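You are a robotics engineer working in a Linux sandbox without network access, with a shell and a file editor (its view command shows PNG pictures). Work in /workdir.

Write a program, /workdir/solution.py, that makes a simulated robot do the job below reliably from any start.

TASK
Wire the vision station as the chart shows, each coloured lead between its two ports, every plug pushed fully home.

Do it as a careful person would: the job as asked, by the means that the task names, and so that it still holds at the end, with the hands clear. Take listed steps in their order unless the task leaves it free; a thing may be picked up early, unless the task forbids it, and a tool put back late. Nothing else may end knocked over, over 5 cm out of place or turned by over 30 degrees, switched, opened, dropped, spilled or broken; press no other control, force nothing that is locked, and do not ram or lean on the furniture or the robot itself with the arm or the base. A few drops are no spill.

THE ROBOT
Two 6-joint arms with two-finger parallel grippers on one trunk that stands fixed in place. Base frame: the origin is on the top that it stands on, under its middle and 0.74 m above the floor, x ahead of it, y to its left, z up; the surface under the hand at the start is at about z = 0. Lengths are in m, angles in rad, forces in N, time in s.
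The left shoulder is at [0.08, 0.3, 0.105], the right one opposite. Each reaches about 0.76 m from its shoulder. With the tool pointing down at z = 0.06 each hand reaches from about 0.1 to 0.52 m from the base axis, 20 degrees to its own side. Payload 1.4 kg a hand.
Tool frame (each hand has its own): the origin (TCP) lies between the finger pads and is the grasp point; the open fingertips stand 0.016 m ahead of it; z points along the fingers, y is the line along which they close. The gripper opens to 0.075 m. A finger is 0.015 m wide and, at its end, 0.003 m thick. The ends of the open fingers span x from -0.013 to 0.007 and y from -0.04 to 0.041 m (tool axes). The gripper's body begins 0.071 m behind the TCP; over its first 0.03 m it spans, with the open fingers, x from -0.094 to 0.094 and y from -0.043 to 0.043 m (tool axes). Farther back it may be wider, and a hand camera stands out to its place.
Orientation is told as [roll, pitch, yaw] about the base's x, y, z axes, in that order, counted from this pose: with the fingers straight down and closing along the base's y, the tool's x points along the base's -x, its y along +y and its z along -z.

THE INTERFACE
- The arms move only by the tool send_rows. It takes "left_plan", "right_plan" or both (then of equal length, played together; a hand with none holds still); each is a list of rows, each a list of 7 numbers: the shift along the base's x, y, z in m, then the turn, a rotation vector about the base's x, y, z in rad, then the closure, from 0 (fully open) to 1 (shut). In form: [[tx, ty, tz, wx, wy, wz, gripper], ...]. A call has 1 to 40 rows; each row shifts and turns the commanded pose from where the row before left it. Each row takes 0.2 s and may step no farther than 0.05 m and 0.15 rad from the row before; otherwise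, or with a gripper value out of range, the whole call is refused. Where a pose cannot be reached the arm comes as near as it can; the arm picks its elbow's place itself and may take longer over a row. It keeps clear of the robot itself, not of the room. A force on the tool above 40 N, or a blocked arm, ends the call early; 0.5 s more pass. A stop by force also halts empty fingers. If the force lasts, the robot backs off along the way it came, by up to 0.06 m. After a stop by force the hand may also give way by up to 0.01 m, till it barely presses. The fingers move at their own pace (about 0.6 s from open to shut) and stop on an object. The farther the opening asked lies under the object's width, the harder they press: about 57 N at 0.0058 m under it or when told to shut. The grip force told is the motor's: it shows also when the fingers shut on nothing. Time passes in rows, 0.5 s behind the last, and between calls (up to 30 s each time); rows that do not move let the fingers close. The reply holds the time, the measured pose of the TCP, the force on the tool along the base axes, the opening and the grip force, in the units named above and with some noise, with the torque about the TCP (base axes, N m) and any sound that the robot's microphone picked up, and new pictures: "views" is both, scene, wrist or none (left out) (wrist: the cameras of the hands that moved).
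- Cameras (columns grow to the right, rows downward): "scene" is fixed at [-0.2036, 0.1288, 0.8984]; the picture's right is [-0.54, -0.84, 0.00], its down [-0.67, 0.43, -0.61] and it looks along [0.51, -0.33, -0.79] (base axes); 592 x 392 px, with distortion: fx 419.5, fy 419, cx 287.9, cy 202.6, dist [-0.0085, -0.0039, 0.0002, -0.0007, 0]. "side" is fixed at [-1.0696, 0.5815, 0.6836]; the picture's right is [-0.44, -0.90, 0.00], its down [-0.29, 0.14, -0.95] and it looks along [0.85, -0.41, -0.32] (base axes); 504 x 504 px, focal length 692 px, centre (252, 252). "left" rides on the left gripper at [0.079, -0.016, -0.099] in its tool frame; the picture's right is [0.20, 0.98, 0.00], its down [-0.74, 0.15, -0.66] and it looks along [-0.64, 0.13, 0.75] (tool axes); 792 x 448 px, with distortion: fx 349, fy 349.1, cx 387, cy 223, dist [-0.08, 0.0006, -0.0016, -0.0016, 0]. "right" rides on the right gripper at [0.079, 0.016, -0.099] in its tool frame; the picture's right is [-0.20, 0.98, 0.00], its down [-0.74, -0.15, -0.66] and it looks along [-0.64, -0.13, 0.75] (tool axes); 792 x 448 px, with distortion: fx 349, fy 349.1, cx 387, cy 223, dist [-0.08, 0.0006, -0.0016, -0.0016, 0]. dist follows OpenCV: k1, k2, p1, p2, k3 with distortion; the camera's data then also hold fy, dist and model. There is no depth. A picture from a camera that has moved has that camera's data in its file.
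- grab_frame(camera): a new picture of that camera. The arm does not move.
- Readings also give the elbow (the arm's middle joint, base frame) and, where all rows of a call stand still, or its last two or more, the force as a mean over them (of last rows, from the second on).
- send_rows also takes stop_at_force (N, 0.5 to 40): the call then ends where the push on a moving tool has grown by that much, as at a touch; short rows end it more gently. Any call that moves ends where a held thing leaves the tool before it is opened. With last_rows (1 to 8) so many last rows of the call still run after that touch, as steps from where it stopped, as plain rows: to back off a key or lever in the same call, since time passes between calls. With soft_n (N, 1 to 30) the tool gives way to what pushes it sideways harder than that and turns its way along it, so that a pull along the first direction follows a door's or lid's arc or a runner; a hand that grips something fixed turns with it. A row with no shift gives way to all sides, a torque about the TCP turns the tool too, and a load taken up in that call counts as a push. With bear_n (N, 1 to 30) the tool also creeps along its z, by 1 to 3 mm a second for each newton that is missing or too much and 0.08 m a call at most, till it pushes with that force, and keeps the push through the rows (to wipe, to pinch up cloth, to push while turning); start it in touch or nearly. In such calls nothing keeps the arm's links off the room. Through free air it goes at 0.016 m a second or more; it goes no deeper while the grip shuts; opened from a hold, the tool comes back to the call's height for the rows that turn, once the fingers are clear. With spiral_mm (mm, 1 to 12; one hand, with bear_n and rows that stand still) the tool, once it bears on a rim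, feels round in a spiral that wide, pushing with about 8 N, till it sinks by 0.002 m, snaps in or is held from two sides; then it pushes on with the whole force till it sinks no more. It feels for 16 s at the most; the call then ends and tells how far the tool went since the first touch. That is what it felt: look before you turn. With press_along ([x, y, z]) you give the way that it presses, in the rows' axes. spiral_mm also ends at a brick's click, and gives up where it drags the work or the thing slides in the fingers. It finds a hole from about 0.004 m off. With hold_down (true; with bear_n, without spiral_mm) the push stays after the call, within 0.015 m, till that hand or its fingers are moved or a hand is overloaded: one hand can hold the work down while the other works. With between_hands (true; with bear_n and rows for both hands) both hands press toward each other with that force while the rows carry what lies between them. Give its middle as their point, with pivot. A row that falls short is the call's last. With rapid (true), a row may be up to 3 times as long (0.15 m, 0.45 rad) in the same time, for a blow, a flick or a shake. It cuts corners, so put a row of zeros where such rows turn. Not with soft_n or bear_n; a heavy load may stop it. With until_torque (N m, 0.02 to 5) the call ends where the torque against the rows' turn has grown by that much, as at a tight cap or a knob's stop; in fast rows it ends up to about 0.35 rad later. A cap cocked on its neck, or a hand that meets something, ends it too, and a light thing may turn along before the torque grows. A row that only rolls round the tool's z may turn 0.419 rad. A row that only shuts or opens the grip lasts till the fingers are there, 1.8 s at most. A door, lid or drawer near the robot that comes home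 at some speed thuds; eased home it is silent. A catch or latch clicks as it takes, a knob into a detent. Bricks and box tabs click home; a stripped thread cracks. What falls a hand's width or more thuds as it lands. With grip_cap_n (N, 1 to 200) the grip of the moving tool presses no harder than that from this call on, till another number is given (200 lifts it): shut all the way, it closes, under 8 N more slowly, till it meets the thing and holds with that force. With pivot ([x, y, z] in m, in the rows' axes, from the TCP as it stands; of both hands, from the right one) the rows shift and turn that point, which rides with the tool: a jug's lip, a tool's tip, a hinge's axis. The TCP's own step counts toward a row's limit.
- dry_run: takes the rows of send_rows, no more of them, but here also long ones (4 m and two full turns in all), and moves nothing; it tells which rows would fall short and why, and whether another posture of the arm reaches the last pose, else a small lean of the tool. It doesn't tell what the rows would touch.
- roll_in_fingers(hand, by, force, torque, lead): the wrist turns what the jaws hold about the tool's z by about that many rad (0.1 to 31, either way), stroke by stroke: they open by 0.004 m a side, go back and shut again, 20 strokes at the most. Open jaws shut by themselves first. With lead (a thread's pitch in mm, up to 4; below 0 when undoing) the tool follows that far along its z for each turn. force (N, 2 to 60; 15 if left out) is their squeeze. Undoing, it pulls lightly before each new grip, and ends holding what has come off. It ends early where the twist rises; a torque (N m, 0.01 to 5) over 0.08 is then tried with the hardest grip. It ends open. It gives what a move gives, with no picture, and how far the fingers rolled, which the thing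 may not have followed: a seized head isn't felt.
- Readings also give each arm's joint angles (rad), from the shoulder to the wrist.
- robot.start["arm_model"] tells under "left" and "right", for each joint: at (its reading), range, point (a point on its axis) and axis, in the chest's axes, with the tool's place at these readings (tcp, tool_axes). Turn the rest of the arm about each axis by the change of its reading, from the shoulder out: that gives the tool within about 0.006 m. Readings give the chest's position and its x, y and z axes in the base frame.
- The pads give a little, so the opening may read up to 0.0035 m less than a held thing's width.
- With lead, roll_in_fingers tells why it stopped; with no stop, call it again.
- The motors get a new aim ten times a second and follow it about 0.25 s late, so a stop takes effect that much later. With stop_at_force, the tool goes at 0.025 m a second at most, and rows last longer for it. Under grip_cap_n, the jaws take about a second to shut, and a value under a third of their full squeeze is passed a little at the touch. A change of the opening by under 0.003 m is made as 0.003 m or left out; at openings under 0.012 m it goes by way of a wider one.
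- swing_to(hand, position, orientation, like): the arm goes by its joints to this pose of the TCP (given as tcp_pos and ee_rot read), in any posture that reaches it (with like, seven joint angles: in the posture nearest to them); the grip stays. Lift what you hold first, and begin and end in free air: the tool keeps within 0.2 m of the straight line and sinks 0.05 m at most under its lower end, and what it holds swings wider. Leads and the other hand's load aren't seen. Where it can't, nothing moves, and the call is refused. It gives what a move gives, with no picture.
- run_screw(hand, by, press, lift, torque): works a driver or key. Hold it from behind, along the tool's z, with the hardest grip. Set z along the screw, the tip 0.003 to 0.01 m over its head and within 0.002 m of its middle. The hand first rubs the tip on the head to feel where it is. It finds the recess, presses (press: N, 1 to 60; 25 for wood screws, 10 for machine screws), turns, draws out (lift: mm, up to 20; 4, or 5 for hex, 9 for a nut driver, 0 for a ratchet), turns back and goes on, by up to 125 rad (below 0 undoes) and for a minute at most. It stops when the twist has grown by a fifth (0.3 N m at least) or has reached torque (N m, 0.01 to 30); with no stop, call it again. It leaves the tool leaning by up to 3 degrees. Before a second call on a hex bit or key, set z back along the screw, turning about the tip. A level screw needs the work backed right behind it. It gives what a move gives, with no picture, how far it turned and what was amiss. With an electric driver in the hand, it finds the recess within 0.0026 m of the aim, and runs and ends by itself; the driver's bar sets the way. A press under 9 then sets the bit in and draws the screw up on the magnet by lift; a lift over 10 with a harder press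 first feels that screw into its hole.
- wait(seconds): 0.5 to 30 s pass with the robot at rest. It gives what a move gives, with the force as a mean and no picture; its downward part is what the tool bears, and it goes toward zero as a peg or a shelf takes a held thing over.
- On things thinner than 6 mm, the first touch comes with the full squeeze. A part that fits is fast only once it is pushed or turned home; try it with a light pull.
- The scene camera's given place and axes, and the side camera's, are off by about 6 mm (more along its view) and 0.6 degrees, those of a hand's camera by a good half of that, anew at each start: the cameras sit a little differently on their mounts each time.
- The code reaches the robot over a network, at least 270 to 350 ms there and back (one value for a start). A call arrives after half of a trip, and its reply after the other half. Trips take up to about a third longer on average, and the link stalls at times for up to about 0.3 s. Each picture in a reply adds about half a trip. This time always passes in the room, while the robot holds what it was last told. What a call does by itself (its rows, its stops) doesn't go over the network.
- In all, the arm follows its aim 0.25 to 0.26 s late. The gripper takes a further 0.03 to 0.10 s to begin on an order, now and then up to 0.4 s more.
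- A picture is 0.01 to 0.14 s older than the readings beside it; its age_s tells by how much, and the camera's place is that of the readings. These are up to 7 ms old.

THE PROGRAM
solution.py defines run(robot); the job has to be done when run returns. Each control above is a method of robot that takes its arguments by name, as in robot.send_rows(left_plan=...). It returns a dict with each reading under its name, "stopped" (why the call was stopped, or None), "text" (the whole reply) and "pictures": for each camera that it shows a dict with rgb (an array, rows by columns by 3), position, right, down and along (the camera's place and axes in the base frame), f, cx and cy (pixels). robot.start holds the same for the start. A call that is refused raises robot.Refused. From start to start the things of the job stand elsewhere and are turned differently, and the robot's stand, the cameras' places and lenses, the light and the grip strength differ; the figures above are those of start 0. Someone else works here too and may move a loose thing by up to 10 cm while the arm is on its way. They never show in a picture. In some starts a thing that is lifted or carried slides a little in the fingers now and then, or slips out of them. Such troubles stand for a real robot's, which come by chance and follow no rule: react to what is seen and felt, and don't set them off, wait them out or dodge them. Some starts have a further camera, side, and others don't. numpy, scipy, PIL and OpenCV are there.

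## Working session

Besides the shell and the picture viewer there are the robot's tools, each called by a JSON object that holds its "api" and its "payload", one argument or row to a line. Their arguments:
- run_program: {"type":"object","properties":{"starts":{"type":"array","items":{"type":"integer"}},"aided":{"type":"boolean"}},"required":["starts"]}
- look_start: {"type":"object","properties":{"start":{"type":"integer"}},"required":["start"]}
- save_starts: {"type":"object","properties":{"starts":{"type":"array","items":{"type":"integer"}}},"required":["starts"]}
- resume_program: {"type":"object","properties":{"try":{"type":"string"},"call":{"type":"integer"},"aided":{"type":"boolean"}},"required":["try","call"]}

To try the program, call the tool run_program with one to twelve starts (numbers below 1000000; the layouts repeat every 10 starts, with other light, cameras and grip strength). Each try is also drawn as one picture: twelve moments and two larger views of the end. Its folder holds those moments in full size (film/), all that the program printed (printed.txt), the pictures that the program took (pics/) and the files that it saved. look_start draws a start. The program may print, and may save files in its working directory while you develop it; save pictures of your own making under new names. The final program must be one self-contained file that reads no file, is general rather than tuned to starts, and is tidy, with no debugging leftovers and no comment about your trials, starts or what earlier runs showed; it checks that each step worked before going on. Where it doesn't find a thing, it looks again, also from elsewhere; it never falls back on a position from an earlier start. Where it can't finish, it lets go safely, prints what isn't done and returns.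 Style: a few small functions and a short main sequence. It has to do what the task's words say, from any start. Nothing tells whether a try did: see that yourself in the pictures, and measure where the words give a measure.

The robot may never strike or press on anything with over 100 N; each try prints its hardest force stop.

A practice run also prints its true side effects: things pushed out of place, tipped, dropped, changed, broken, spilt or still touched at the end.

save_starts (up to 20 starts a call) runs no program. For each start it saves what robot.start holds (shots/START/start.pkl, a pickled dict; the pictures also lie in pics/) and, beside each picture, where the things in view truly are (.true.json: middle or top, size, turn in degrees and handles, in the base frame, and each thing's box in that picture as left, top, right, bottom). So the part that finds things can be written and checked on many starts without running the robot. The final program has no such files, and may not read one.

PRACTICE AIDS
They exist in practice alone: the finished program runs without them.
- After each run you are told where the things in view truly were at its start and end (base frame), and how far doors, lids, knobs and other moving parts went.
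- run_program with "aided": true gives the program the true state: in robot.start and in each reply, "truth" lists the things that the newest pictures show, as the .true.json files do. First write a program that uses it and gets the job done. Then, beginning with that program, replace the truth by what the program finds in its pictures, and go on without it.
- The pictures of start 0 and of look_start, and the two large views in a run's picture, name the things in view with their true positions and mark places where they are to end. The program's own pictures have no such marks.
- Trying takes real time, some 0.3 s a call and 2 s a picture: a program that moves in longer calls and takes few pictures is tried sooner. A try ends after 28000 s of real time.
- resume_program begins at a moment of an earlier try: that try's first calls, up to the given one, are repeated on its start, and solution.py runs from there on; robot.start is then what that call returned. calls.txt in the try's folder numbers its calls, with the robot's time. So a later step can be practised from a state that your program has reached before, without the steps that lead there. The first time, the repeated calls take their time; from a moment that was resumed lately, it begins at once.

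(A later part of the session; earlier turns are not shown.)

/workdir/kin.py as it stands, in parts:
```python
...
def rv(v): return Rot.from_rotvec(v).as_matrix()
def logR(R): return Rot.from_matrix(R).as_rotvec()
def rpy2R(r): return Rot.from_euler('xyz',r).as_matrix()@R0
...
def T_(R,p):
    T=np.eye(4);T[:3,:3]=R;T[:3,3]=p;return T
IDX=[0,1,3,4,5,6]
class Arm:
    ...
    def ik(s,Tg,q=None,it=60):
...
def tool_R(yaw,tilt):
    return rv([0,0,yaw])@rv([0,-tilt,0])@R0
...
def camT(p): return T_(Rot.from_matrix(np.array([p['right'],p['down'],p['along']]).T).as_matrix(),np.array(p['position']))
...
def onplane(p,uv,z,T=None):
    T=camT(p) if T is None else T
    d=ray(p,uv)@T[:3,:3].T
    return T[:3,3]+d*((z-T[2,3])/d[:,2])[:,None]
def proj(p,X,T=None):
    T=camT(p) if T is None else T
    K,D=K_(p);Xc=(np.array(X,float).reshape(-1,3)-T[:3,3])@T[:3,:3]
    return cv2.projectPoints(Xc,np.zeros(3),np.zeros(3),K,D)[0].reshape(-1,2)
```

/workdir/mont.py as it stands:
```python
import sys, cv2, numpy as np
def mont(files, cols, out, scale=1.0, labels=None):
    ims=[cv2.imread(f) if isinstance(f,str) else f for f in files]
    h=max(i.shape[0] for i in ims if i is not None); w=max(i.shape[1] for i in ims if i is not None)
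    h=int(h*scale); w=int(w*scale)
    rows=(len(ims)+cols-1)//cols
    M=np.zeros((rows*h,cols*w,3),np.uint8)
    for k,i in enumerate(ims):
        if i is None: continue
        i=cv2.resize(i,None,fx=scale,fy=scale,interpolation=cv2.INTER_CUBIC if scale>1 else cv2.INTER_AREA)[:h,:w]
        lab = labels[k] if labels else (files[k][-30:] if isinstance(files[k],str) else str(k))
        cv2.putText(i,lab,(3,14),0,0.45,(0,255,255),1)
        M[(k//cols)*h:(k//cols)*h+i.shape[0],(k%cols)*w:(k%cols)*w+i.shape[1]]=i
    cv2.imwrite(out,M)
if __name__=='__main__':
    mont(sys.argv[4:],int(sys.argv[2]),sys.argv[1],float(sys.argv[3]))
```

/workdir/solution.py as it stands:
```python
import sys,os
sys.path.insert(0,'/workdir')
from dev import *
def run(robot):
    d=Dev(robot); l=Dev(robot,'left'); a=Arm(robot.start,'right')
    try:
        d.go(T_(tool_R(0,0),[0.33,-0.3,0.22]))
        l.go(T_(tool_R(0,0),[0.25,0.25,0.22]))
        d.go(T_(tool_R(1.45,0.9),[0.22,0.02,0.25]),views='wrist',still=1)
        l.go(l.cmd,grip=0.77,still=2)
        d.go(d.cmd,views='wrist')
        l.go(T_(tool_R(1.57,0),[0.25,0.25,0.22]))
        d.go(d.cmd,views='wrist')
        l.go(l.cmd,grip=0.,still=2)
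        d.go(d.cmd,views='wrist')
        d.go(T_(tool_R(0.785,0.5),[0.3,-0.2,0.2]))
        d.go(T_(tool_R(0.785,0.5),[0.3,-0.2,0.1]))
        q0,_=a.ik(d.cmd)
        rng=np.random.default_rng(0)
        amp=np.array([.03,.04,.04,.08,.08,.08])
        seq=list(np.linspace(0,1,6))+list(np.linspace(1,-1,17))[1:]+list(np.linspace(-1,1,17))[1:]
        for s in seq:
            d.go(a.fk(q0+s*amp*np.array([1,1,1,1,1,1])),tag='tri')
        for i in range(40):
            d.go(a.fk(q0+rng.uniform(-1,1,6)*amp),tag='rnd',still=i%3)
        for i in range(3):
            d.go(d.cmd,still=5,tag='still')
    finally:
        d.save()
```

View /workdir/tmp/a.png

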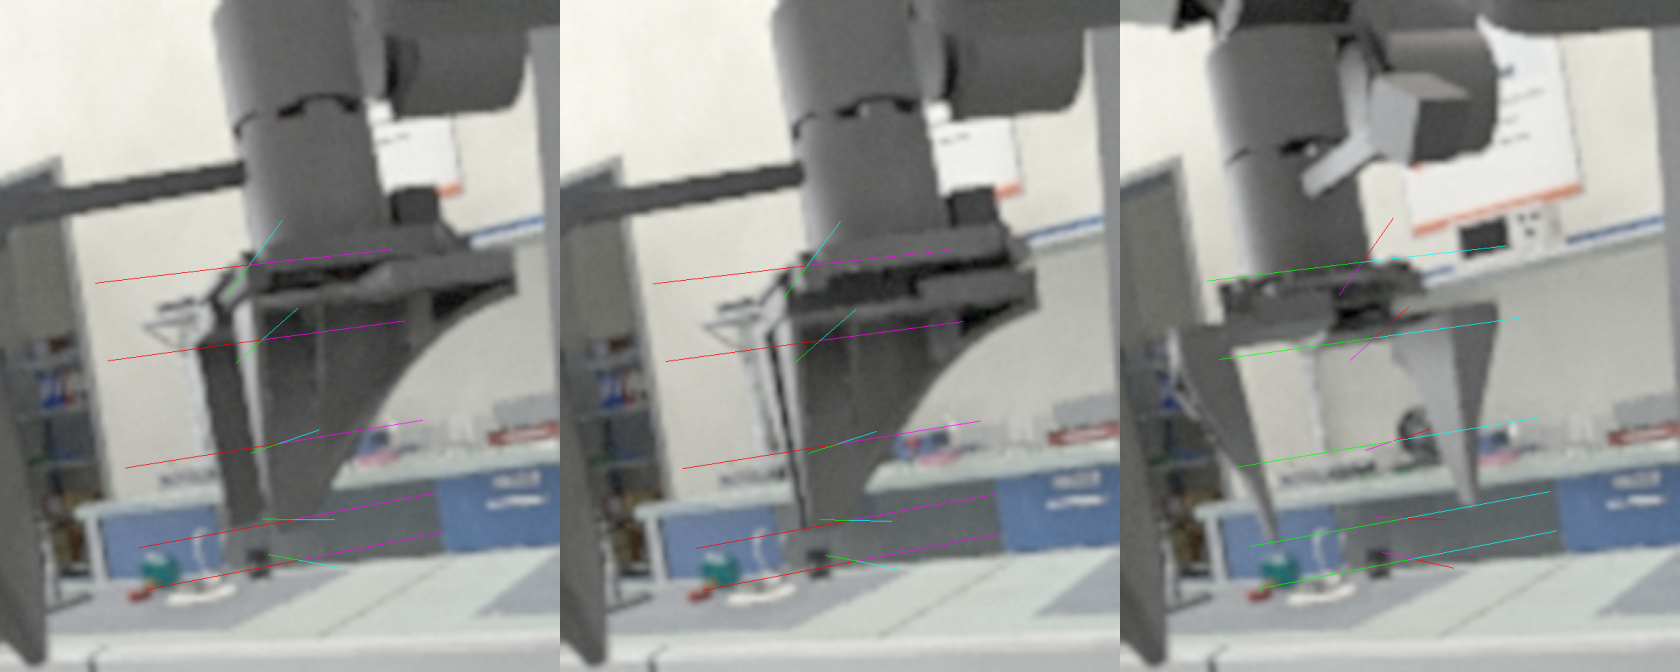

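```bash
cd /workdir
cat > ba0.py <<'EOF'
from kin import *
import pickle
from scipy.optimize import least_squares
np.set_printoptions(precision=4,suppress=True,linewidth=200)
L=pickle.load(open('runs/002_start0/log.pkl','rb'))
pics=[e['rep']['pictures']['right'] for e in L['log'] if e['rep']['pictures'].get('right')][:16]
names=['LIGHT','CAMERA','OUT1','OUT2','LAN','USB','IN1','IN2','BEACON','SENSOR','LED']
def q(x,y,k): return (x-792*(k%2),y-448*((k%8)//2))
obs={
0:dict(LIGHT=(735,130),CAMERA=(648,145),OUT1=(557,162),OUT2=(515,170),USB=(433,184),IN1=(393,190),IN2=(355,197),LED=(340,231)),
1:dict(OUT2=(1578,130),LAN=(1528,138),USB=(1473,147),IN1=(1414,157),IN2=(1353,168),BEACON=(1221,190),SENSOR=(1100,212)),
2:dict(OUT1=(722,603),OUT2=(667,613),LAN=(608,625),IN2=(427,658),SENSOR=(197,700),LED=(420,724)),
3:dict(CAMERA=(1511,606),OUT1=(1383,628),LAN=(1261,649),USB=(1203,659),IN1=(1146,669),BEACON=(987,696),SENSOR=(897,712)),
4:dict(LIGHT=(718,1060),CAMERA=(588,1082),OUT1=(454,1102),OUT2=(396,1112),LAN=(340,1121),IN2=(192,1144),BEACON=(105,1157),SENSOR=(35,1168)),
5:dict(LIGHT=(1378,1083),CAMERA=(1243,1103),OUT1=(1118,1121),LAN=(1017,1135),USB=(973,1141),IN1=(932,1147),IN2=(896,1153),BEACON=(826,1162),LED=(874,1206)),
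6:dict(LIGHT=(444,1531),OUT1=(192,1569),OUT2=(146,1575),LAN=(106,1582),USB=(69,1587),IN1=(36,1592),IN2=(7,1596)),
7:dict(CAMERA=(1112,1572),OUT1=(975,1589),OUT2=(923,1596),LAN=(877,1601),USB=(838,1606),IN1=(803,1610)),
8:dict(LIGHT=(631,210),CAMERA=(452,233),LAN=(171,265),USB=(120,271),IN1=(76,276),IN2=(38,280),LED=(13,343)),
9:dict(LIGHT=(1580,178),CAMERA=(1422,204),OUT1=(1247,227),OUT2=(1172,237),IN1=(980,262),IN2=(929,269),BEACON=(836,280),LED=(901,342)),
10:dict(OUT1=(640,644),USB=(402,678),IN1=(330,688),BEACON=(137,715),SENSOR=(42,728)),
11:dict(OUT1=(1545,613),OUT2=(1479,625),LAN=(1406,637),IN1=(1253,663),IN2=(1179,675),SENSOR=(901,720),LED=(1165,763)),
12:dict(CAMERA=(697,1013),OUT1=(616,1038),OUT2=(572,1052),USB=(469,1083),IN1=(412,1101),IN2=(351,1120),SENSOR=(62,1210),LED=(353,1193),LIGHT=(759,994)),
13:dict(LIGHT=(1475,1001),CAMERA=(1420,1025),OUT1=(1349,1057),LAN=(1268,1093),USB=(1222,1114),IN1=(1171,1136),IN2=(1116,1161),SENSOR=(840,1280),LED=(1126,1231)),
14:dict(LIGHT=(629,1446),CAMERA=(562,1477),OUT2=(457,1525),LAN=(423,1541),USB=(387,1557),IN1=(352,1573),IN2=(317,1590),LED=(315,1630)),
15:dict(LIGHT=(1260,1546),CAMERA=(1189,1568),OUT1=(1110,1594),IN1=(958,1644),IN2=(921,1657),BEACON=(842,1681),LED=(904,1700)),
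}
def refine(im,uv,led=False):
    g=im.astype(float).mean(2) if not led else im[:,:,0].astype(float)
    x,y=int(uv[0]),int(uv[1]);r=22
    P=np.pad(g,r,mode='edge')[y:y+2*r+1,x:x+2*r+1]
    bg=np.median(P);dk=np.median(P[r-1:r+2,r-1:r+2])
    m=(P<(bg+dk)/2).astype(np.uint8);n,lab=cv2.connectedComponents(m)
    m=(lab==lab[r,r]).astype(np.uint8);m2=cv2.dilate(m,np.ones((3,3)))
    w=np.clip((bg-P)/(bg-dk),0,1)*m2
    yy,xx=np.mgrid[-r:r+1,-r:r+1]
    c=np.array([x+(w*xx).sum()/w.sum(),y+(w*yy).sum()/w.sum()])
    return c if np.linalg.norm(c-uv)<3 else np.array(uv,float)
O=[]
for k,o in obs.items():
    for n,xy in o.items():
        O.append((k,names.index(n),refine(pics[k]['rgb'],q(*xy,k),n=='LED')))
S0=np.array([0.395,-0.103,0.04,-0.785])
U0=np.array([-.215,-.145,-.072,-.036,0,.036,.072,.108,.19,.26,.115])
X0=np.c_[U0,np.zeros(11),np.r_[np.zeros(10),0.035]]
def unpack(x):
    S=x[:4];X=X0+x[4:37].reshape(11,3);D=x[37:43];E=x[43:].reshape(-1,6)
    Rs=rv([0,0,S[3]]);W=X@Rs.T+S[:3]
    Ts=[camT(p)@T_(rv(D[3:]+e[3:]),D[:3]+e[:3]) for p,e in zip(pics,E)]
    return W,Ts,X,D,E
def res(x):
    W,Ts,X,D,E=unpack(x)
    r=[(proj(pics[k],W[j],Ts[k])[0]-uv)/0.3 for k,j,uv in O]
    return np.r_[np.concatenate(r),D/np.r_[[.01]*3,[.1]*3],(E/np.r_[[.002]*3,[.015]*3]).ravel(),X[4]*1e5,X[2,1:]*1e5-X[7,1:]*1e5]
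if __name__=='__main__':
    s=least_squares(res,np.r_[S0,np.zeros(33+6+6*len(pics))],loss='soft_l1')
    W,Ts,X,D,E=unpack(s.x)
    print(s.x[:4]);print(X*1e3);print(D[:3]*1e3,np.degrees(D[3:]));print(np.c_[E[:,:3]*1e3,np.degrees(E[:,3:])].round(1))
    r=s.fun[:2*len(O)]*0.3;print(np.sqrt((r**2).mean()),np.abs(r).max())
    pickle.dump(dict(S=s.x[:4],Ts=Ts,X=X),open('tmp/ba0.pkl','wb'))
EOF
time python3 ba0.py
```

```text
[ 0.3913 -0.1187  0.0345 -0.7872]
[[-222.9818    0.4106   -0.3514]
 [-146.1519    0.2145   -0.1523]
 [ -69.4241    0.0906   -0.0105]
 [ -34.6941   -0.0666    0.0239]
 [  -0.       -0.       -0.    ]
 [  34.7318   -0.0114   -0.0366]
 [  69.4206   -0.0837   -0.0005]
 [ 104.1558    0.0906   -0.0105]
 [ 181.025     0.285    -0.2487]
 [ 258.328     0.677    -0.3888]
 [ 114.4559   -0.2473   38.7347]]
[ 0.7842 -6.8538 -0.2995] [ 0.7467 -1.2982 -0.2851]
[[-0.7  1.1 -0.3  0.1 -0.1  0.1]
 [ 0.5  0.3 -0.4 -0.1  0.4  1. ]
 [-0.7  0.1 -1.   0.3  0.   0.8]
 [-0.4 -0.2 -1.   0.3 -0.1  0.3]
 [-0.5 -0.2 -0.5  0.1 -0.3 -0.3]
 [-0.8 -0.8  0.3 -0.2 -0.5 -0.9]
 [-0.6  0.1  1.2 -0.2 -0.6 -1.5]
 [ 0.6 -0.1 -0.3 -0.1 -0.2 -1.6]
 [ 0.1 -0.7  1.2 -0.1 -0.4 -1.2]
 [ 0.2  0.1 -0.   0.1 -0.2 -0.6]
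 [ 0.6 -0.1  0.5 -0.   0.1 -0. ]
 [ 1.2 -0.3  0.9 -0.3  0.5  0.5]
 [ 3.6  1.   1.5 -0.1  1.6  0.8]
 [ 0.4 -0.8 -0.5  0.4  1.4  1.2]
 [-1.9  0.6 -0.8 -0.   0.2  0.4]
 [-0.3 -0.3 -0.2  0.1 -0.6 -0.2]]
0.1547378770643896 1.3923176309278633
real	0m16.673s
user	0m19.709s
sys	0m0.128s
```

```bash
cd /workdir; python3 - <<'EOF'
from kin import *
import pickle
from mont import mont
L=pickle.load(open('runs/002_start0/log.pkl','rb'))
pics=[e['rep']['pictures']['right'] for e in L['log'] if e['rep']['pictures'].get('right')]
def crop(k,x,y,w=70,h=50,S=4):
    im=np.pad(pics[k]['rgb'][:,:,::-1],((80,80),(80,80),(0,0)))[y+80-h:y+80+h,x+80-w:x+80+w]
    return cv2.resize(im,None,fx=S,fy=S,interpolation=cv2.INTER_CUBIC)
mont([crop(3,290,58),crop(4,130,100),crop(8,680,65),crop(8,500,110),crop(9,680,90),crop(1,60,30),crop(15,217,130),crop(0,365,70),crop(0,90,100),crop(8,452,233),crop(10,402,230),crop(12,90,200)],3,'tmp/a.png')
EOF
```

```text
(no output)
```

View /workdir/tmp/a.png

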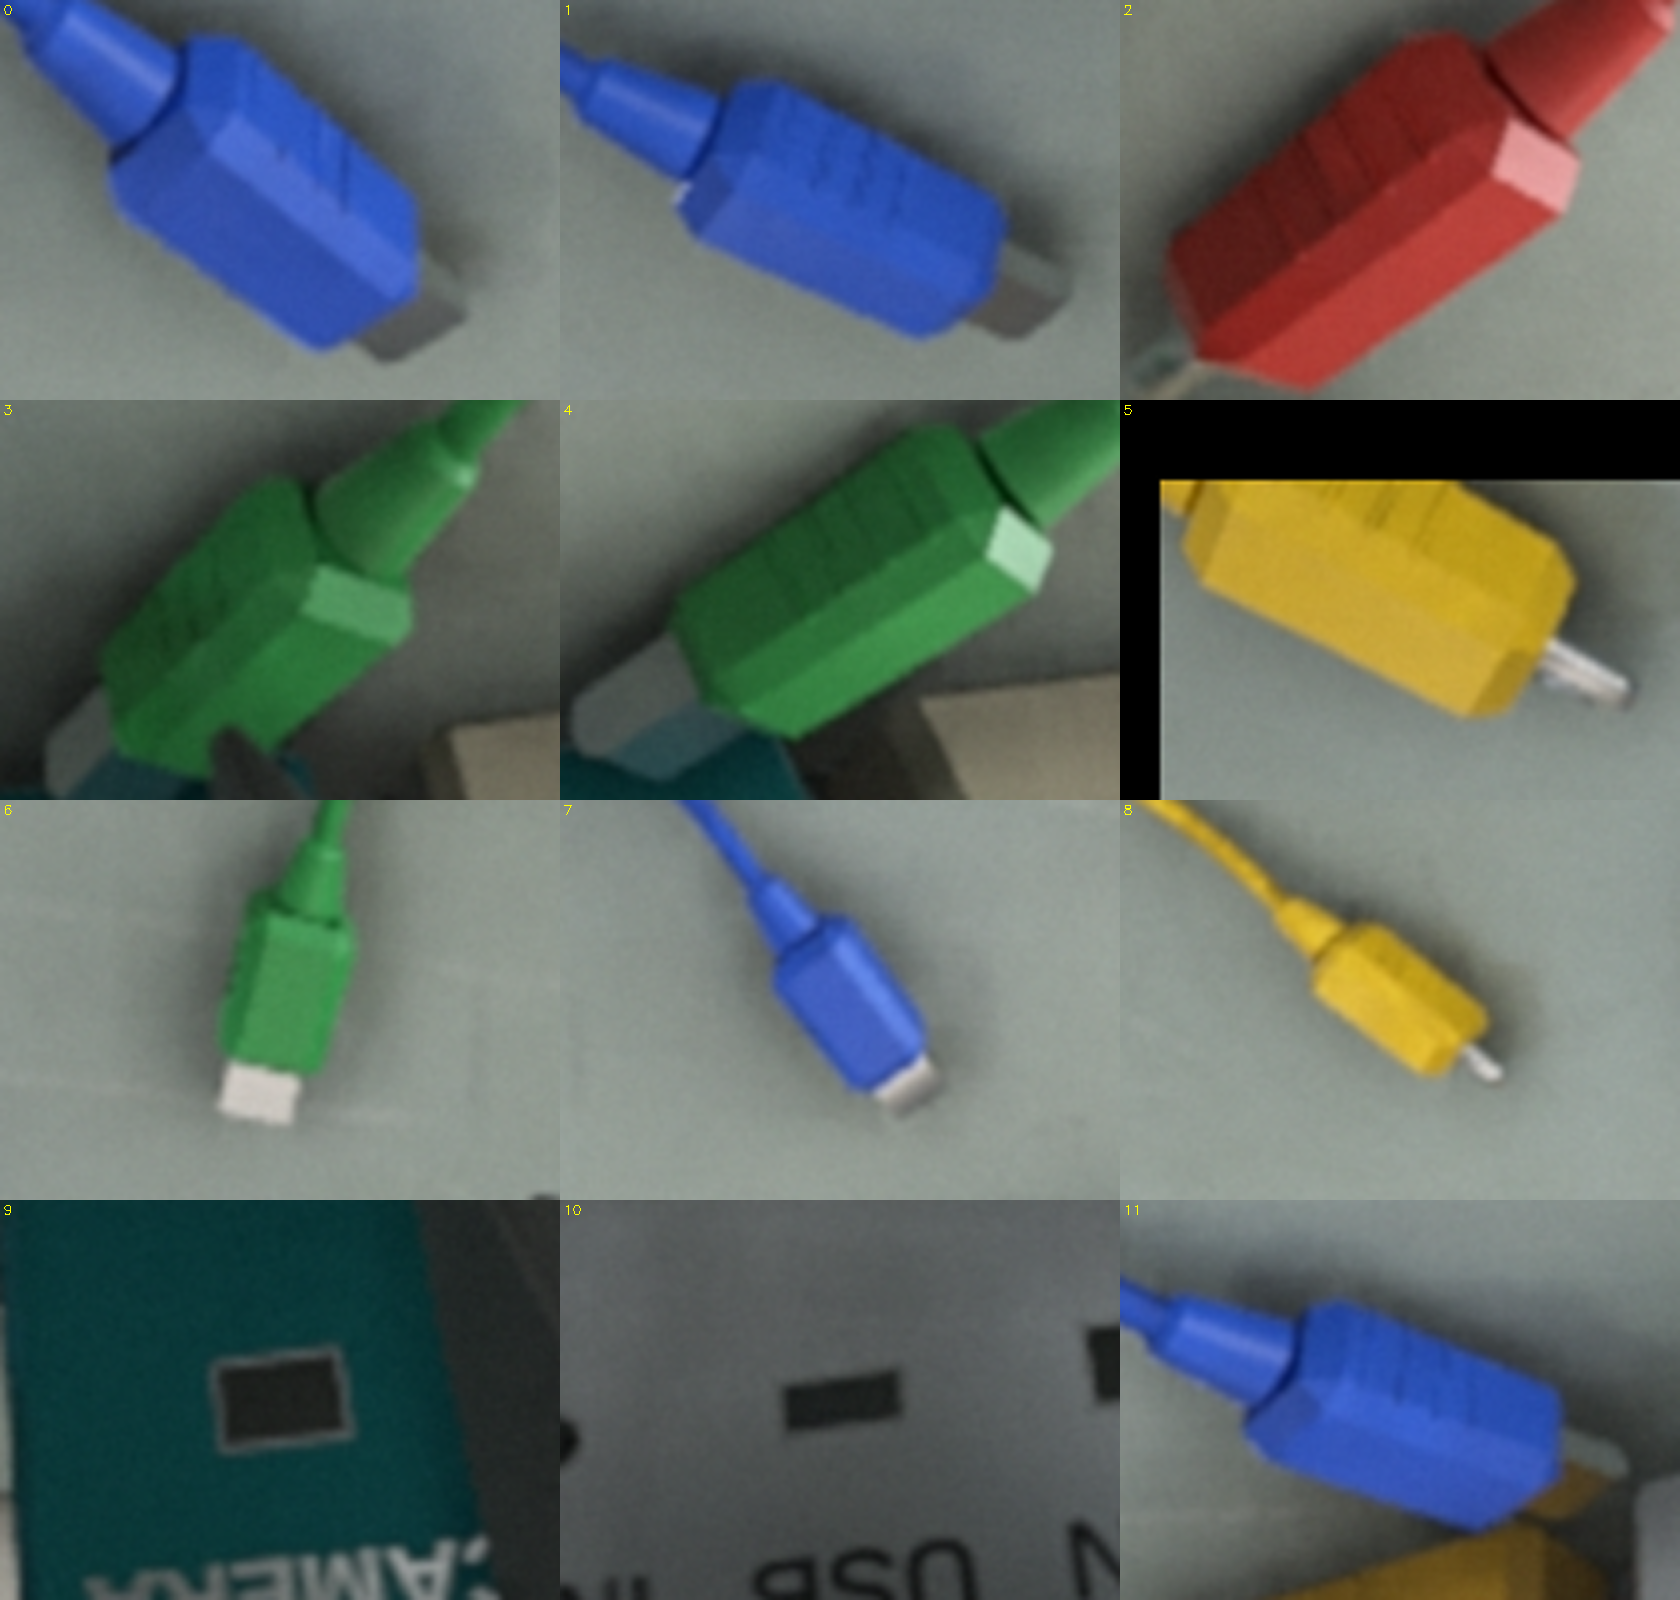

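```bash
cd /workdir; cat > fitplug0.py <<'EOF'
from kin import *
import pickle, itertools
from scipy.optimize import least_squares
from scipy.ndimage import map_coordinates
np.set_printoptions(precision=4,suppress=True,linewidth=200)
L=pickle.load(open('runs/002_start0/log.pkl','rb'))
pics=[e['rep']['pictures']['right'] for e in L['log'] if e['rep']['pictures'].get('right')][:16]
B=pickle.load(open('tmp/ba0.pkl','rb'));S=B['S'];sc=36/34.72
TS=T_(rv([0,0,S[3]]),S[:3])
Ts=[np.linalg.inv(TS)@T for T in B['Ts']]
for T in Ts: T[:3,3]*=sc
def rect(k,u0,u1,v0,v1,res=0.0004,y=0):
    U,V=np.meshgrid(np.arange(u0,u1,res),np.arange(v1,v0,-res))
    uv=proj(pics[k],np.c_[U.ravel(),np.full(U.size,y),V.ravel()],Ts[k]).reshape(*U.shape,2).astype(np.float32)
    im=cv2.remap(pics[k]['rgb'][:,:,::-1].copy(),uv[...,0],uv[...,1],cv2.INTER_CUBIC)
    for u in np.arange(np.ceil(u0/.02)*.02,u1,.02):
        x=int(round((u-u0)/res));im[:8,x]=(0,255,255);im[::10,x]=(0,255,255);cv2.putText(im,'%d'%round(u*1e3),(x-12,20),0,.35,(0,255,255))
    for v in np.arange(np.ceil(v0/.02)*.02,v1,.02):
        x=int(round((v1-v)/res));im[min(x,len(im)-1),::10]=(0,255,255);cv2.putText(im,'%d'%round(v*1e3),(0,x),0,.35,(0,255,255))
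    return im
if __name__=='__main__':
    cv2.imwrite('tmp/a.png',np.vstack([rect(k,-.3,.33,-.05,.125) for k in (1,3,5)]))
EOF
python3 fitplug0.py
```

```text
(no output)
```

View /workdir/tmp/a.png

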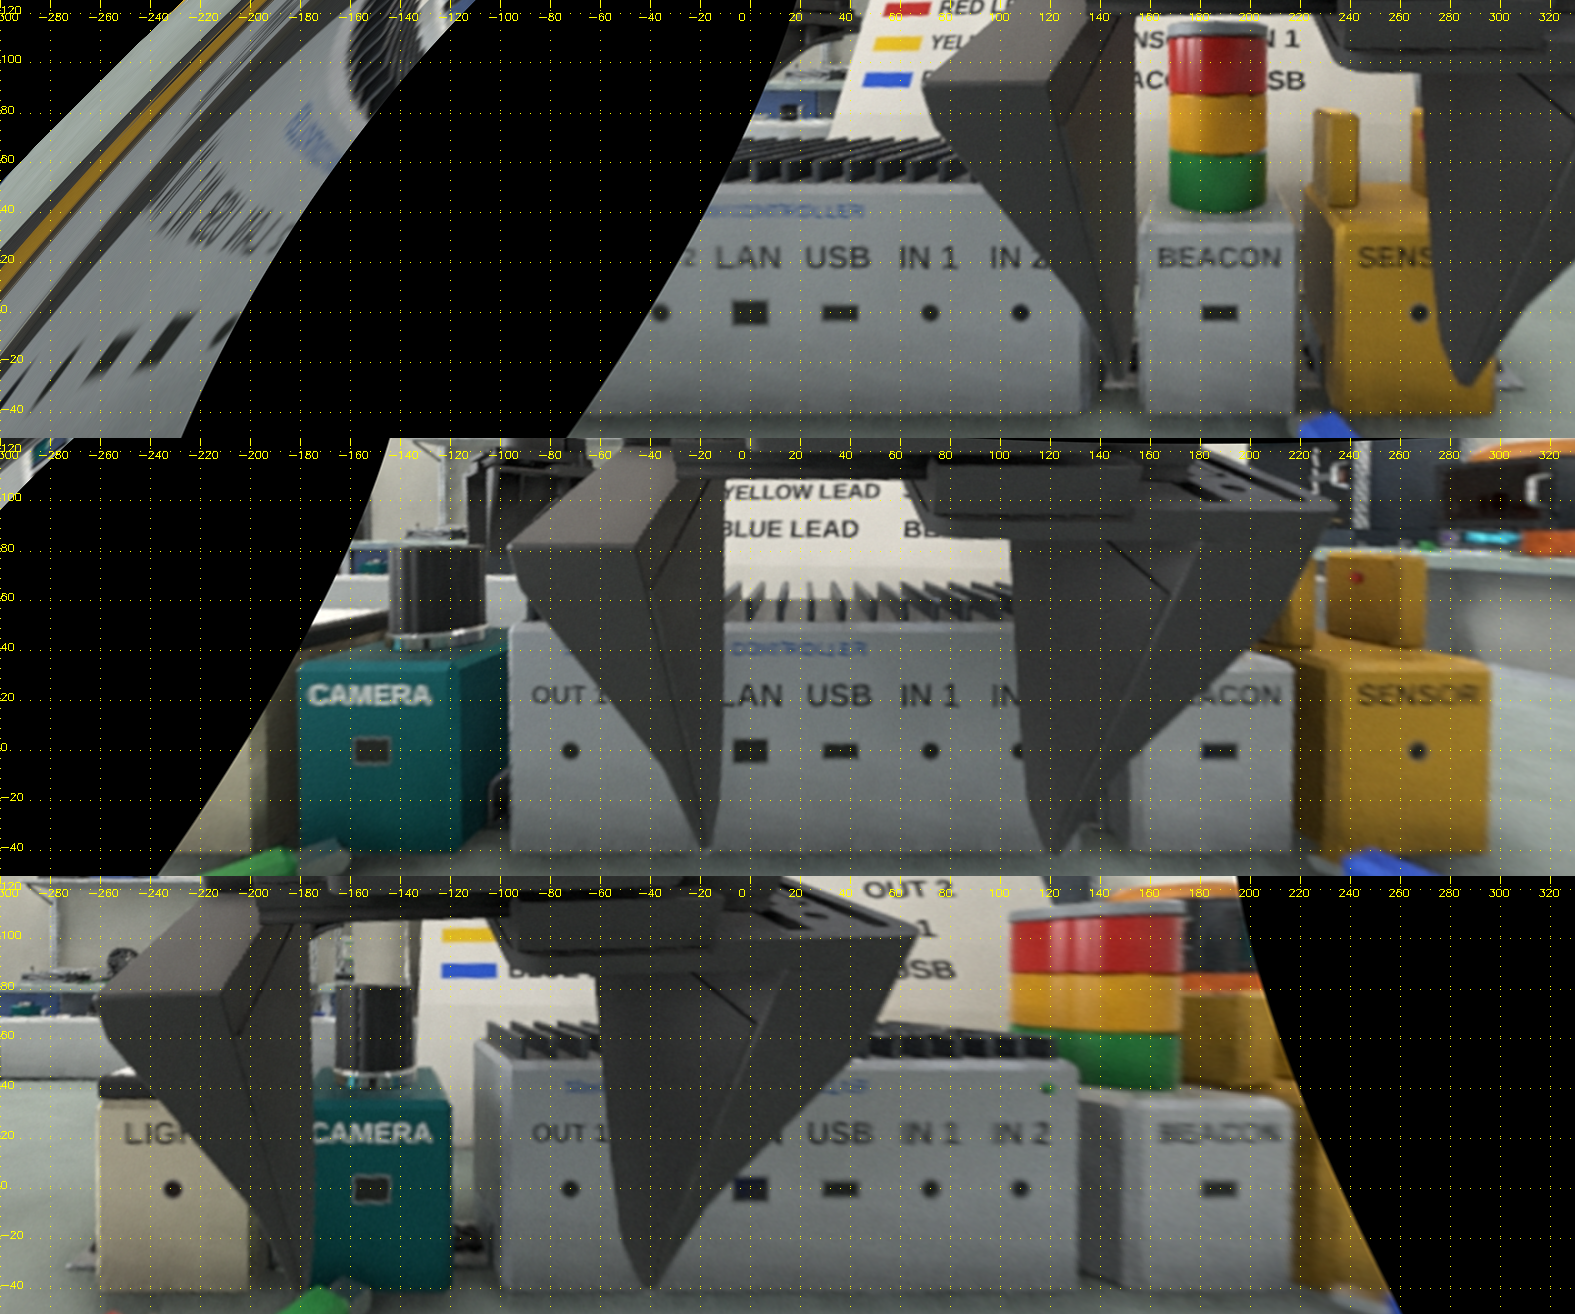

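```bash
cd /workdir
cat > fitplug1.py <<'EOF'
from fitplug0 import *
HUES={'red':(2,18),'green':(130,25),'blue':(225,18),'yellow':(49,12)}
def colour_map(rgb,colour):
    h,s,v=cv2.split(cv2.cvtColor(cv2.GaussianBlur(rgb.astype(np.float32),(0,0),0.6),cv2.COLOR_RGB2HSV))
    h0,w=HUES[colour]
    return np.clip((w-np.abs((h-h0+180)%360-180))/4+.5,0,1)*np.clip((s-.25)/.2,0,1)
def shape(Lb,c,lb,r1,r2,W=.017,H=.016):
    half=np.array([Lb,W,H])/2
    body=[s*(half-c*(1-e))-[Lb/2,0,0] for s in map(np.array,itertools.product((-1,1),repeat=3)) for e in np.eye(3)]
    a=np.arange(16)*np.pi/8
    boot=np.vstack([np.c_[np.full(16,-x),r*np.cos(a),r*np.sin(a)] for x,r in ((Lb,r1),(Lb+lb,r2))])
    return np.vstack([body,boot])
def outline(uv):
    hulls=[cv2.convexHull(uv[a:b].astype(np.float32),returnPoints=False).ravel()+a for a,b in ((0,24),(24,56))]
    out=[]
    for k,h in enumerate(hulls):
        other=uv[hulls[1-k]].astype(np.float32)
        for i,j in zip(h,np.roll(h,-1)):
            n=int(round(np.linalg.norm(uv[j]-uv[i])/2))
            for t in (np.arange(n)+.5)/max(n,1):
                if cv2.pointPolygonTest(other,tuple(uv[i]+t*(uv[j]-uv[i])),True)<-1.5 and min(i,j)<40: out.append((i,j,t))
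    i,j,t=np.array(out).T
    return i.astype(int),j.astype(int),t[:,None]
def edges(rgb,m,P,N,R):
    t=np.arange(-R-3,R+3.1,.5)
    G=(P[:,None]+t[None,:,None]*N[:,None]).astype(np.float32)
    M=cv2.remap(m,G[...,0],G[...,1],cv2.INTER_LINEAR)
    C=np.c_[np.zeros(len(M)),M.cumsum(1)]
    st=(2*C[:,6:-6]-C[:,:-12]-C[:,12:])/6
    tt=t[6:-5]-.25
    k=(st-.02*np.abs(tt)).argmax(1);ok=st[np.arange(len(k)),k]>.5
    d=tt[k]
    s=np.arange(-2.5,2.6,.5)
    for _ in range(2):
        G=(P[:,None]+(d[:,None]+s)[...,None]*N[:,None]).astype(np.float32)
        c=cv2.remap(rgb.astype(np.float32),G[...,0],G[...,1],cv2.INTER_LINEAR)
        a,b=c[:,:2].mean(1),c[:,-2:].mean(1)
        al=np.clip(np.einsum('ijk,ik->ij',c-b[:,None],a-b)/(((a-b)**2).sum(1)[:,None]+1),0,1)
        d=d+(al.sum(1)-len(s)/2)*.5
    Q=P+d[:,None]*N
    ok&=(Q>4).all(1)&(Q<np.array(rgb.shape[1::-1])-5).all(1)
    return Q,ok
def normals(uv,i,j):
    e=uv[j]-uv[i];e/=np.linalg.norm(e,axis=1)[:,None]
    return np.c_[e[:,1],-e[:,0]]
if __name__=='__main__':
  truth=[('blue',.379,-.231,-22,.051),('blue',.527,-.292,-22,.051),('green',.26,-.022,-81,.055),('green',.287,-.18,-81,.055),('red',.205,.012,-75,.052),('red',.165,.167,-75,.052),('yellow',.517,-.423,-22,.052),('yellow',.665,-.483,-22,.052)]
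  seeds=[(0,365,70),(0,235,172),(0,662,90),(15,217,130),(0,735,62),(15,562,168),(0,90,99),(0,30,185)]
  poses=[]
  for (c,x,y,yaw,l),(k,u,v) in zip(truth,seeds):
    p=onplane(pics[k],[(u,v)],-0.032,Ts[k])[0];a=np.radians(yaw+90)-S[3]
    poses.append([p[0]+.015*np.cos(a),p[1]+.015*np.sin(a),-0.032,a])
  x=np.r_[[.030,.003,.013,.005,.0033,.017,.016],np.ravel(poses)]
  maps={(k,c):colour_map(pics[k]['rgb'],c) for k in range(16) for c in HUES}
  def uvs(x,n,k):
    p=x[7+4*n:11+4*n];return proj(pics[k],shape(*x[:7])@rv([0,0,p[3]]).T+p[:3],Ts[k])
  for R in (8,5,3,2):
    O=[]
    for n in range(8):
        for k in range(16):
            p=x[7+4*n:10+4*n];pc=(p-Ts[k][:3,3])@Ts[k][:3,:3]
            if pc[2]<.05 or np.hypot(*pc[:2])/pc[2]>1.4: continue
            uv=uvs(x,n,k)
            if not((uv[:24]>3).all() and (uv[:24]<[788,445]).all()): continue
            i,j,t=outline(uv);N=normals(uv,i,j)
            Q,ok=edges(pics[k]['rgb'],maps[k,truth[n][0]],uv[i]*(1-t)+uv[j]*t,N,R)
            if ok.mean()>.6: O.append((n,k,i[ok],j[ok],t[ok],Q[ok],N[ok]))
    def res(x,split=False):
        r=[]
        for n,k,i,j,t,Q,N in O:
            uv=uvs(x,n,k);d=((uv[i]*(1-t)+uv[j]*t-Q)*N).sum(1)
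            sh=np.linalg.solve(N.T@N+3*np.eye(2),N.T@d);r.append(d-N@sh)
            r.append(sh*1.7)
        return r if split else np.concatenate(r)
    s=least_squares(res,x,loss='cauchy',f_scale=.5,x_scale=.001,max_nfev=15);x=s.x
    print(R,len(O),x[:7]*1e3,np.median(np.abs(s.fun)))
  P=x[7:].reshape(-1,4);print(P*[1e3,1e3,1e3,57.3],[sum(o[0]==n for o in O) for n in range(8)])
  C=np.array([p[:2]+(l/2-x[0]-x[2])*np.array([np.cos(p[3]),np.sin(p[3])]) for p,(c,_,_,_,l) in zip(P,truth)])
  Tt=np.array([t[1:3] for t in truth]);A=np.c_[C[:,0]+1j*C[:,1],np.ones(8)];w=np.linalg.lstsq(A,Tt[:,0]+1j*Tt[:,1],rcond=None)[0]
  print('scale',abs(w[0]),np.degrees(np.angle(w[0])),w[1],np.abs(A@w-Tt[:,0]-1j*Tt[:,1])*1e3)
  from mont import mont
  ims=[]
  for n,k,i,j,t,Q,N in O[::4][:18]:
    uv=uvs(x,n,k);c=uv.mean(0).astype(int)
    im=cv2.resize(np.pad(pics[k]['rgb'][:,:,::-1],((60,60),(70,70),(0,0)))[c[1]+10:c[1]+110,c[0]+10:c[0]+130],None,fx=2.5,fy=2.5,interpolation=cv2.INTER_CUBIC)
    for p in uv[i]*(1-t)+uv[j]*t: cv2.circle(im,tuple(((p-c+[60,50]+.5)*2.5).astype(int)),1,(255,255,255),-1)
    ims.append(im)
  mont(ims,6,'tmp/a.png')
EOF
time python3 fitplug1.py
```

```text
8 46 [31.3699  3.2649 18.3565  5.7291  2.9658 18.2582 17.0588] 0.28464562666378795
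5 47 [31.6418  3.2083 31.5965  6.0016  0.1855 18.329  16.9879] 0.28432417336104165
3 46 [31.7347  3.1924 38.8258  5.7024 -0.8445 18.3535 17.0322] 0.36475273474004966
2 39 [31.8574  3.193  41.2904  5.4282 -0.013  18.3363 17.0393] 0.43196265085219326
[[  65.9199  -81.3702  -37.9185  111.6836]
 [ 222.0875  -16.3918  -36.25    110.0302]
 [-164.9667  -17.1849  -36.5016   55.2689]
 [ -25.7737 -113.7945  -41.2134   54.8482]
 [-232.7924  -29.4819  -37.5886   60.6087]
 [-382.1769   57.5125  -37.7721   62.0121]
 [ 314.7142 -121.3659  -39.7027  110.8632]
 [ 482.4618  -52.1959  -45.3881  111.4901]] [5, 8, 10, 1, 8, 5, 1, 1]
scale 0.8965669760689037 -45.09698163000058 (0.4121213575278196-0.10559109147426618j) [ 9.4565  4.6558  4.641  12.4199  0.4363  5.9389  2.2007  2.5008]
real	0m20.382s
user	0m25.262s
sys	0m0.319s
```

View /workdir/tmp/a.png

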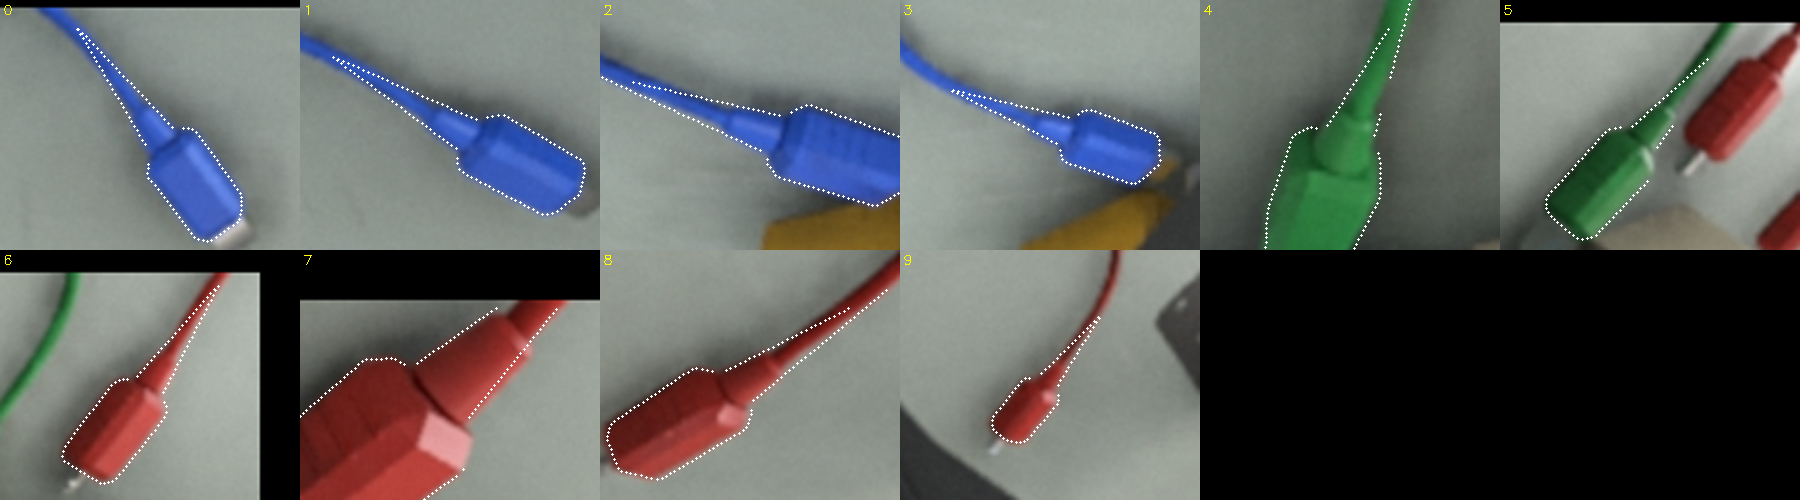

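```bash
cd /workdir; sed -i 's/return r if split else np.concatenate(r)/return np.r_[np.concatenate(r),(x[2]-.0128)*1e4,(x[9::4]+.036)*100]/; s/Tt=np.array(\[t\[1:3\] for t in truth\]);A=np.c_\[C\[:,0\]+1j\*C\[:,1\],np.ones(8)\]/g=[0,1,2,4,5];C=C[g];Tt=np.array([t[1:3] for t in truth])[g];A=np.c_[C[:,0]+1j*C[:,1],np.ones(5)]/; s/(x\[2\]-.0128)\*1e4/*np.full(400,(x[2]-.0128)*1e4)/; s/for R in (8,5,3,2)/for R in (10,8,5,3,2)/' fitplug1.py; python3 fitplug1.py
```

```text
10 46 [30.0747  2.7338 12.7986  5.3466  3.5631 17.3684 16.3406] 0.3963937590964297
8 46 [31.4491  3.2371 12.8     5.7231  3.6533 18.2843 17.0274] 0.23868306728685296
5 47 [31.6384  3.1969 12.8     5.739   3.5852 18.3209 16.9833] 0.20736712414038094
3 47 [31.6287  3.1837 12.8     5.7496  3.5721 18.3148 16.973 ] 0.2012422160969656
2 47 [31.6223  3.1736 12.8     5.7612  3.5797 18.314  16.9707] 0.20061346385672726
[[  65.5485  -81.8518  -37.6893  112.4211]
 [ 221.5874  -16.9     -35.983   110.4872]
 [-164.367   -17.7301  -36.1676   54.7887]
 [ -26.1643 -114.3344  -40.3462   54.7831]
 [-231.8734  -30.5652  -37.1596   59.9624]
 [-380.5883   56.6324  -37.1648   59.9746]
 [ 314.3156 -121.5065  -39.5431  111.7861]
 [ 479.7068  -53.0886  -43.5482  111.1684]] [6, 10, 12, 2, 9, 6, 1, 1]
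scale 0.9392793348909894 -44.848273264347846 (0.3970348706603127-0.11715645533878866j) [0.8535 1.1185 0.8467 0.7956 1.2952]
```

View /workdir/tmp/a.png

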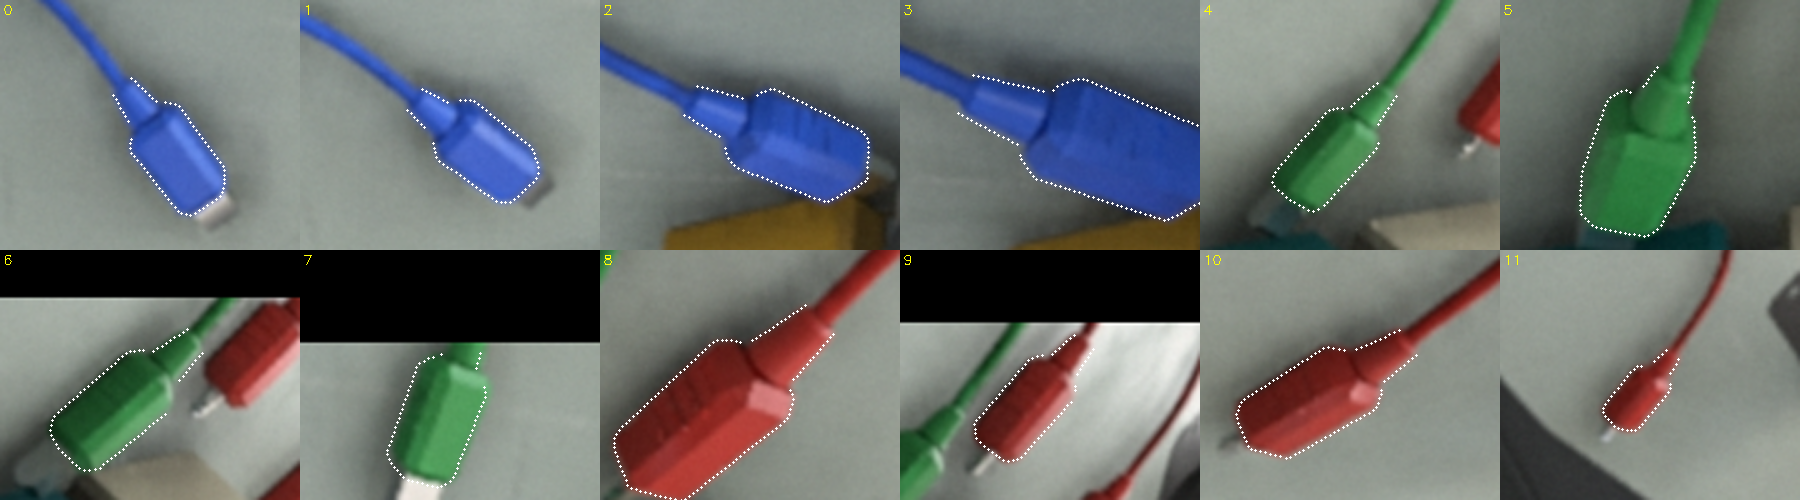

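```bash
cd /workdir
python3 - <<'EOF'
from kin import *
import pickle
from mont import mont
np.set_printoptions(precision=4,suppress=True,linewidth=200)
L=pickle.load(open('runs/003_start0/log.pkl','rb'))
a=Arm(L['start'],'right');log=L['log'];r0=log[0]['rows'][0];qp=None
for e in log[18:41]:
    q=np.array(e['rep']['right_joint angles'])[IDX]
    q,_=a.ik(T_(rpy2R(e['rep']['right_ee_rot']),e['rep']['right_tcp_pos']),q)
    C=e['cmd'].copy(); C[:3,3]-=3*r0[:3]; C[:3,:3]=rv(-3*r0[3:6])@C[:3,:3]
    c,_=a.ik(C,q)
    if qp is not None: print(np.round((q-qp)*1e3,1),np.round((c-q)*1e3,1))
    qp=q
ims=[]
for s in range(0,20,2):
    S=pickle.load(open(f'shots/{s}/start.pkl','rb'));p=S['pictures']['right']
    M=np.linalg.inv(T_(rpy2R(S['right_ee_rot']),S['right_tcp_pos']))@camT(p)
    if s<8: print(M[:3,3],logR(M[:3,:3]),p['cx'],p['dist'],S['right_width'])
    ims+= [cv2.resize(p['rgb'][160:230,250:320,::-1],None,fx=3,fy=3,interpolation=cv2.INTER_CUBIC),cv2.resize(p['rgb'][130:200,460:530,::-1],None,fx=3,fy=3,interpolation=cv2.INTER_CUBIC)]
mont(ims,8,'tmp/a.png')
EOF
```

```text
[ -2.2  -9.1   1.2 -13.4  -6.9  -6.2] [-13.4   6.1  -1.9 -22.2 -22.2 -11.7]
[ -2.1  -6.9   0.1  -9.9 -11.9 -12.9] [-14.4   5.6  -4.6 -22.3 -20.7  -7.6]
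[ -4.1 -10.8   0.8  -8.9 -12.2  -4. ] [-13.3   9.1  -7.9 -23.4 -18.8 -12.5]
[ -3.2  -5.8  -1.7 -10.4  -9.7 -12.7] [-13.2   7.5  -8.6 -23.1 -19.4  -8.7]
[ -0.3  -6.1  -1.2 -10.4  -8.1  -8.9] [-16.    6.2  -9.9 -22.7 -21.5  -8.6]
[ -4.   -3.4   1.   -8.1 -11.  -12.7] [-15.    2.2 -13.3 -24.7 -20.8  -4.9]
[ -7.   -7.5  -4.7 -14.9 -13.   -6. ] [-11.1   2.3 -11.1 -19.8 -18.   -7.8]
[ -2.7  -6.4  -2.7  -5.9 -12.  -11.9] [-11.5   1.2 -10.9 -24.  -16.1  -4.8]
[ -0.7 -13.4  -4.2 -12.4  -2.7  -5.9] [-13.9   7.2  -9.1 -21.7 -23.6  -7.8]
[ -5.1  -4.9   0.4  -7.6 -13.7 -12.8] [-11.9   4.6 -12.  -24.2 -20.   -4. ]
[ 1.6  0.7 -0.1  0.8  2.1  2.4] [-10.4  11.4  -9.4 -14.8 -12.    2.5]
[ 1.6  1.6 -0.7  1.   3.4  2.2] [-8.9 17.3 -6.2 -5.7 -5.2  9.2]
[ 0.6  3.7 -0.3 10.4  4.3 11.3] [-6.5 21.  -3.5 -6.   0.6  6.8]
[ 1.4  3.5  1.7  7.1 10.6  8.6] [-4.8 24.9 -2.7 -3.   0.2  7.1]
[ 2.4  6.3  1.   5.1 12.8 12.2] [-4.1 26.1 -1.2  1.9 -2.3  3.8]
[ 0.6 12.2 -0.9 15.2  5.6  3.9] [-1.7 21.3  2.2 -3.3  2.3  8.8]
[ 9.5 -0.4  4.3  9.6 19.1 14.6] [-8.1 29.1  0.4 -2.8 -6.5  3. ]
[ 2.4  9.4 -0.5  4.5  7.8 10.8] [-7.4 27.   3.4  2.7 -3.9  1.1]
[-0.2  7.8  2.1 15.3  4.4  1.8] [-4.2 26.5  3.8 -2.6  2.1  8.3]
[ 4.1  6.2  2.7  9.4 15.9 14.6] [-5.2 27.6  3.7 -2.1 -3.5  2.5]
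[ 0.1 10.8  0.8 11.4  3.7  3.5] [-2.3 24.1  5.5 -3.5  3.2  7.9]
[ 5.2  3.9  6.6  5.7 15.1 14.4] [-4.5 27.4  1.6  0.7 -1.4  2.4]
[ 0.0789  0.0167 -0.0994] [-0.5153 -0.6312  1.6889] 387.0 [-0.08    0.0006 -0.0016 -0.0016  0.    ] 0.0749
[ 0.0791  0.0166 -0.0997] [-0.5159 -0.6334  1.6898] 387.0 [-0.08    0.0006 -0.0016 -0.0016  0.    ] 0.075
[ 0.0791  0.0166 -0.0993] [-0.5166 -0.6324  1.6895] 387.0 [-0.08    0.0006 -0.0016 -0.0016  0.    ] 0.075
[ 0.079   0.0165 -0.0996] [-0.5165 -0.6293  1.6875] 387.0 [-0.08    0.0006 -0.0016 -0.0016  0.    ] 0.075
```

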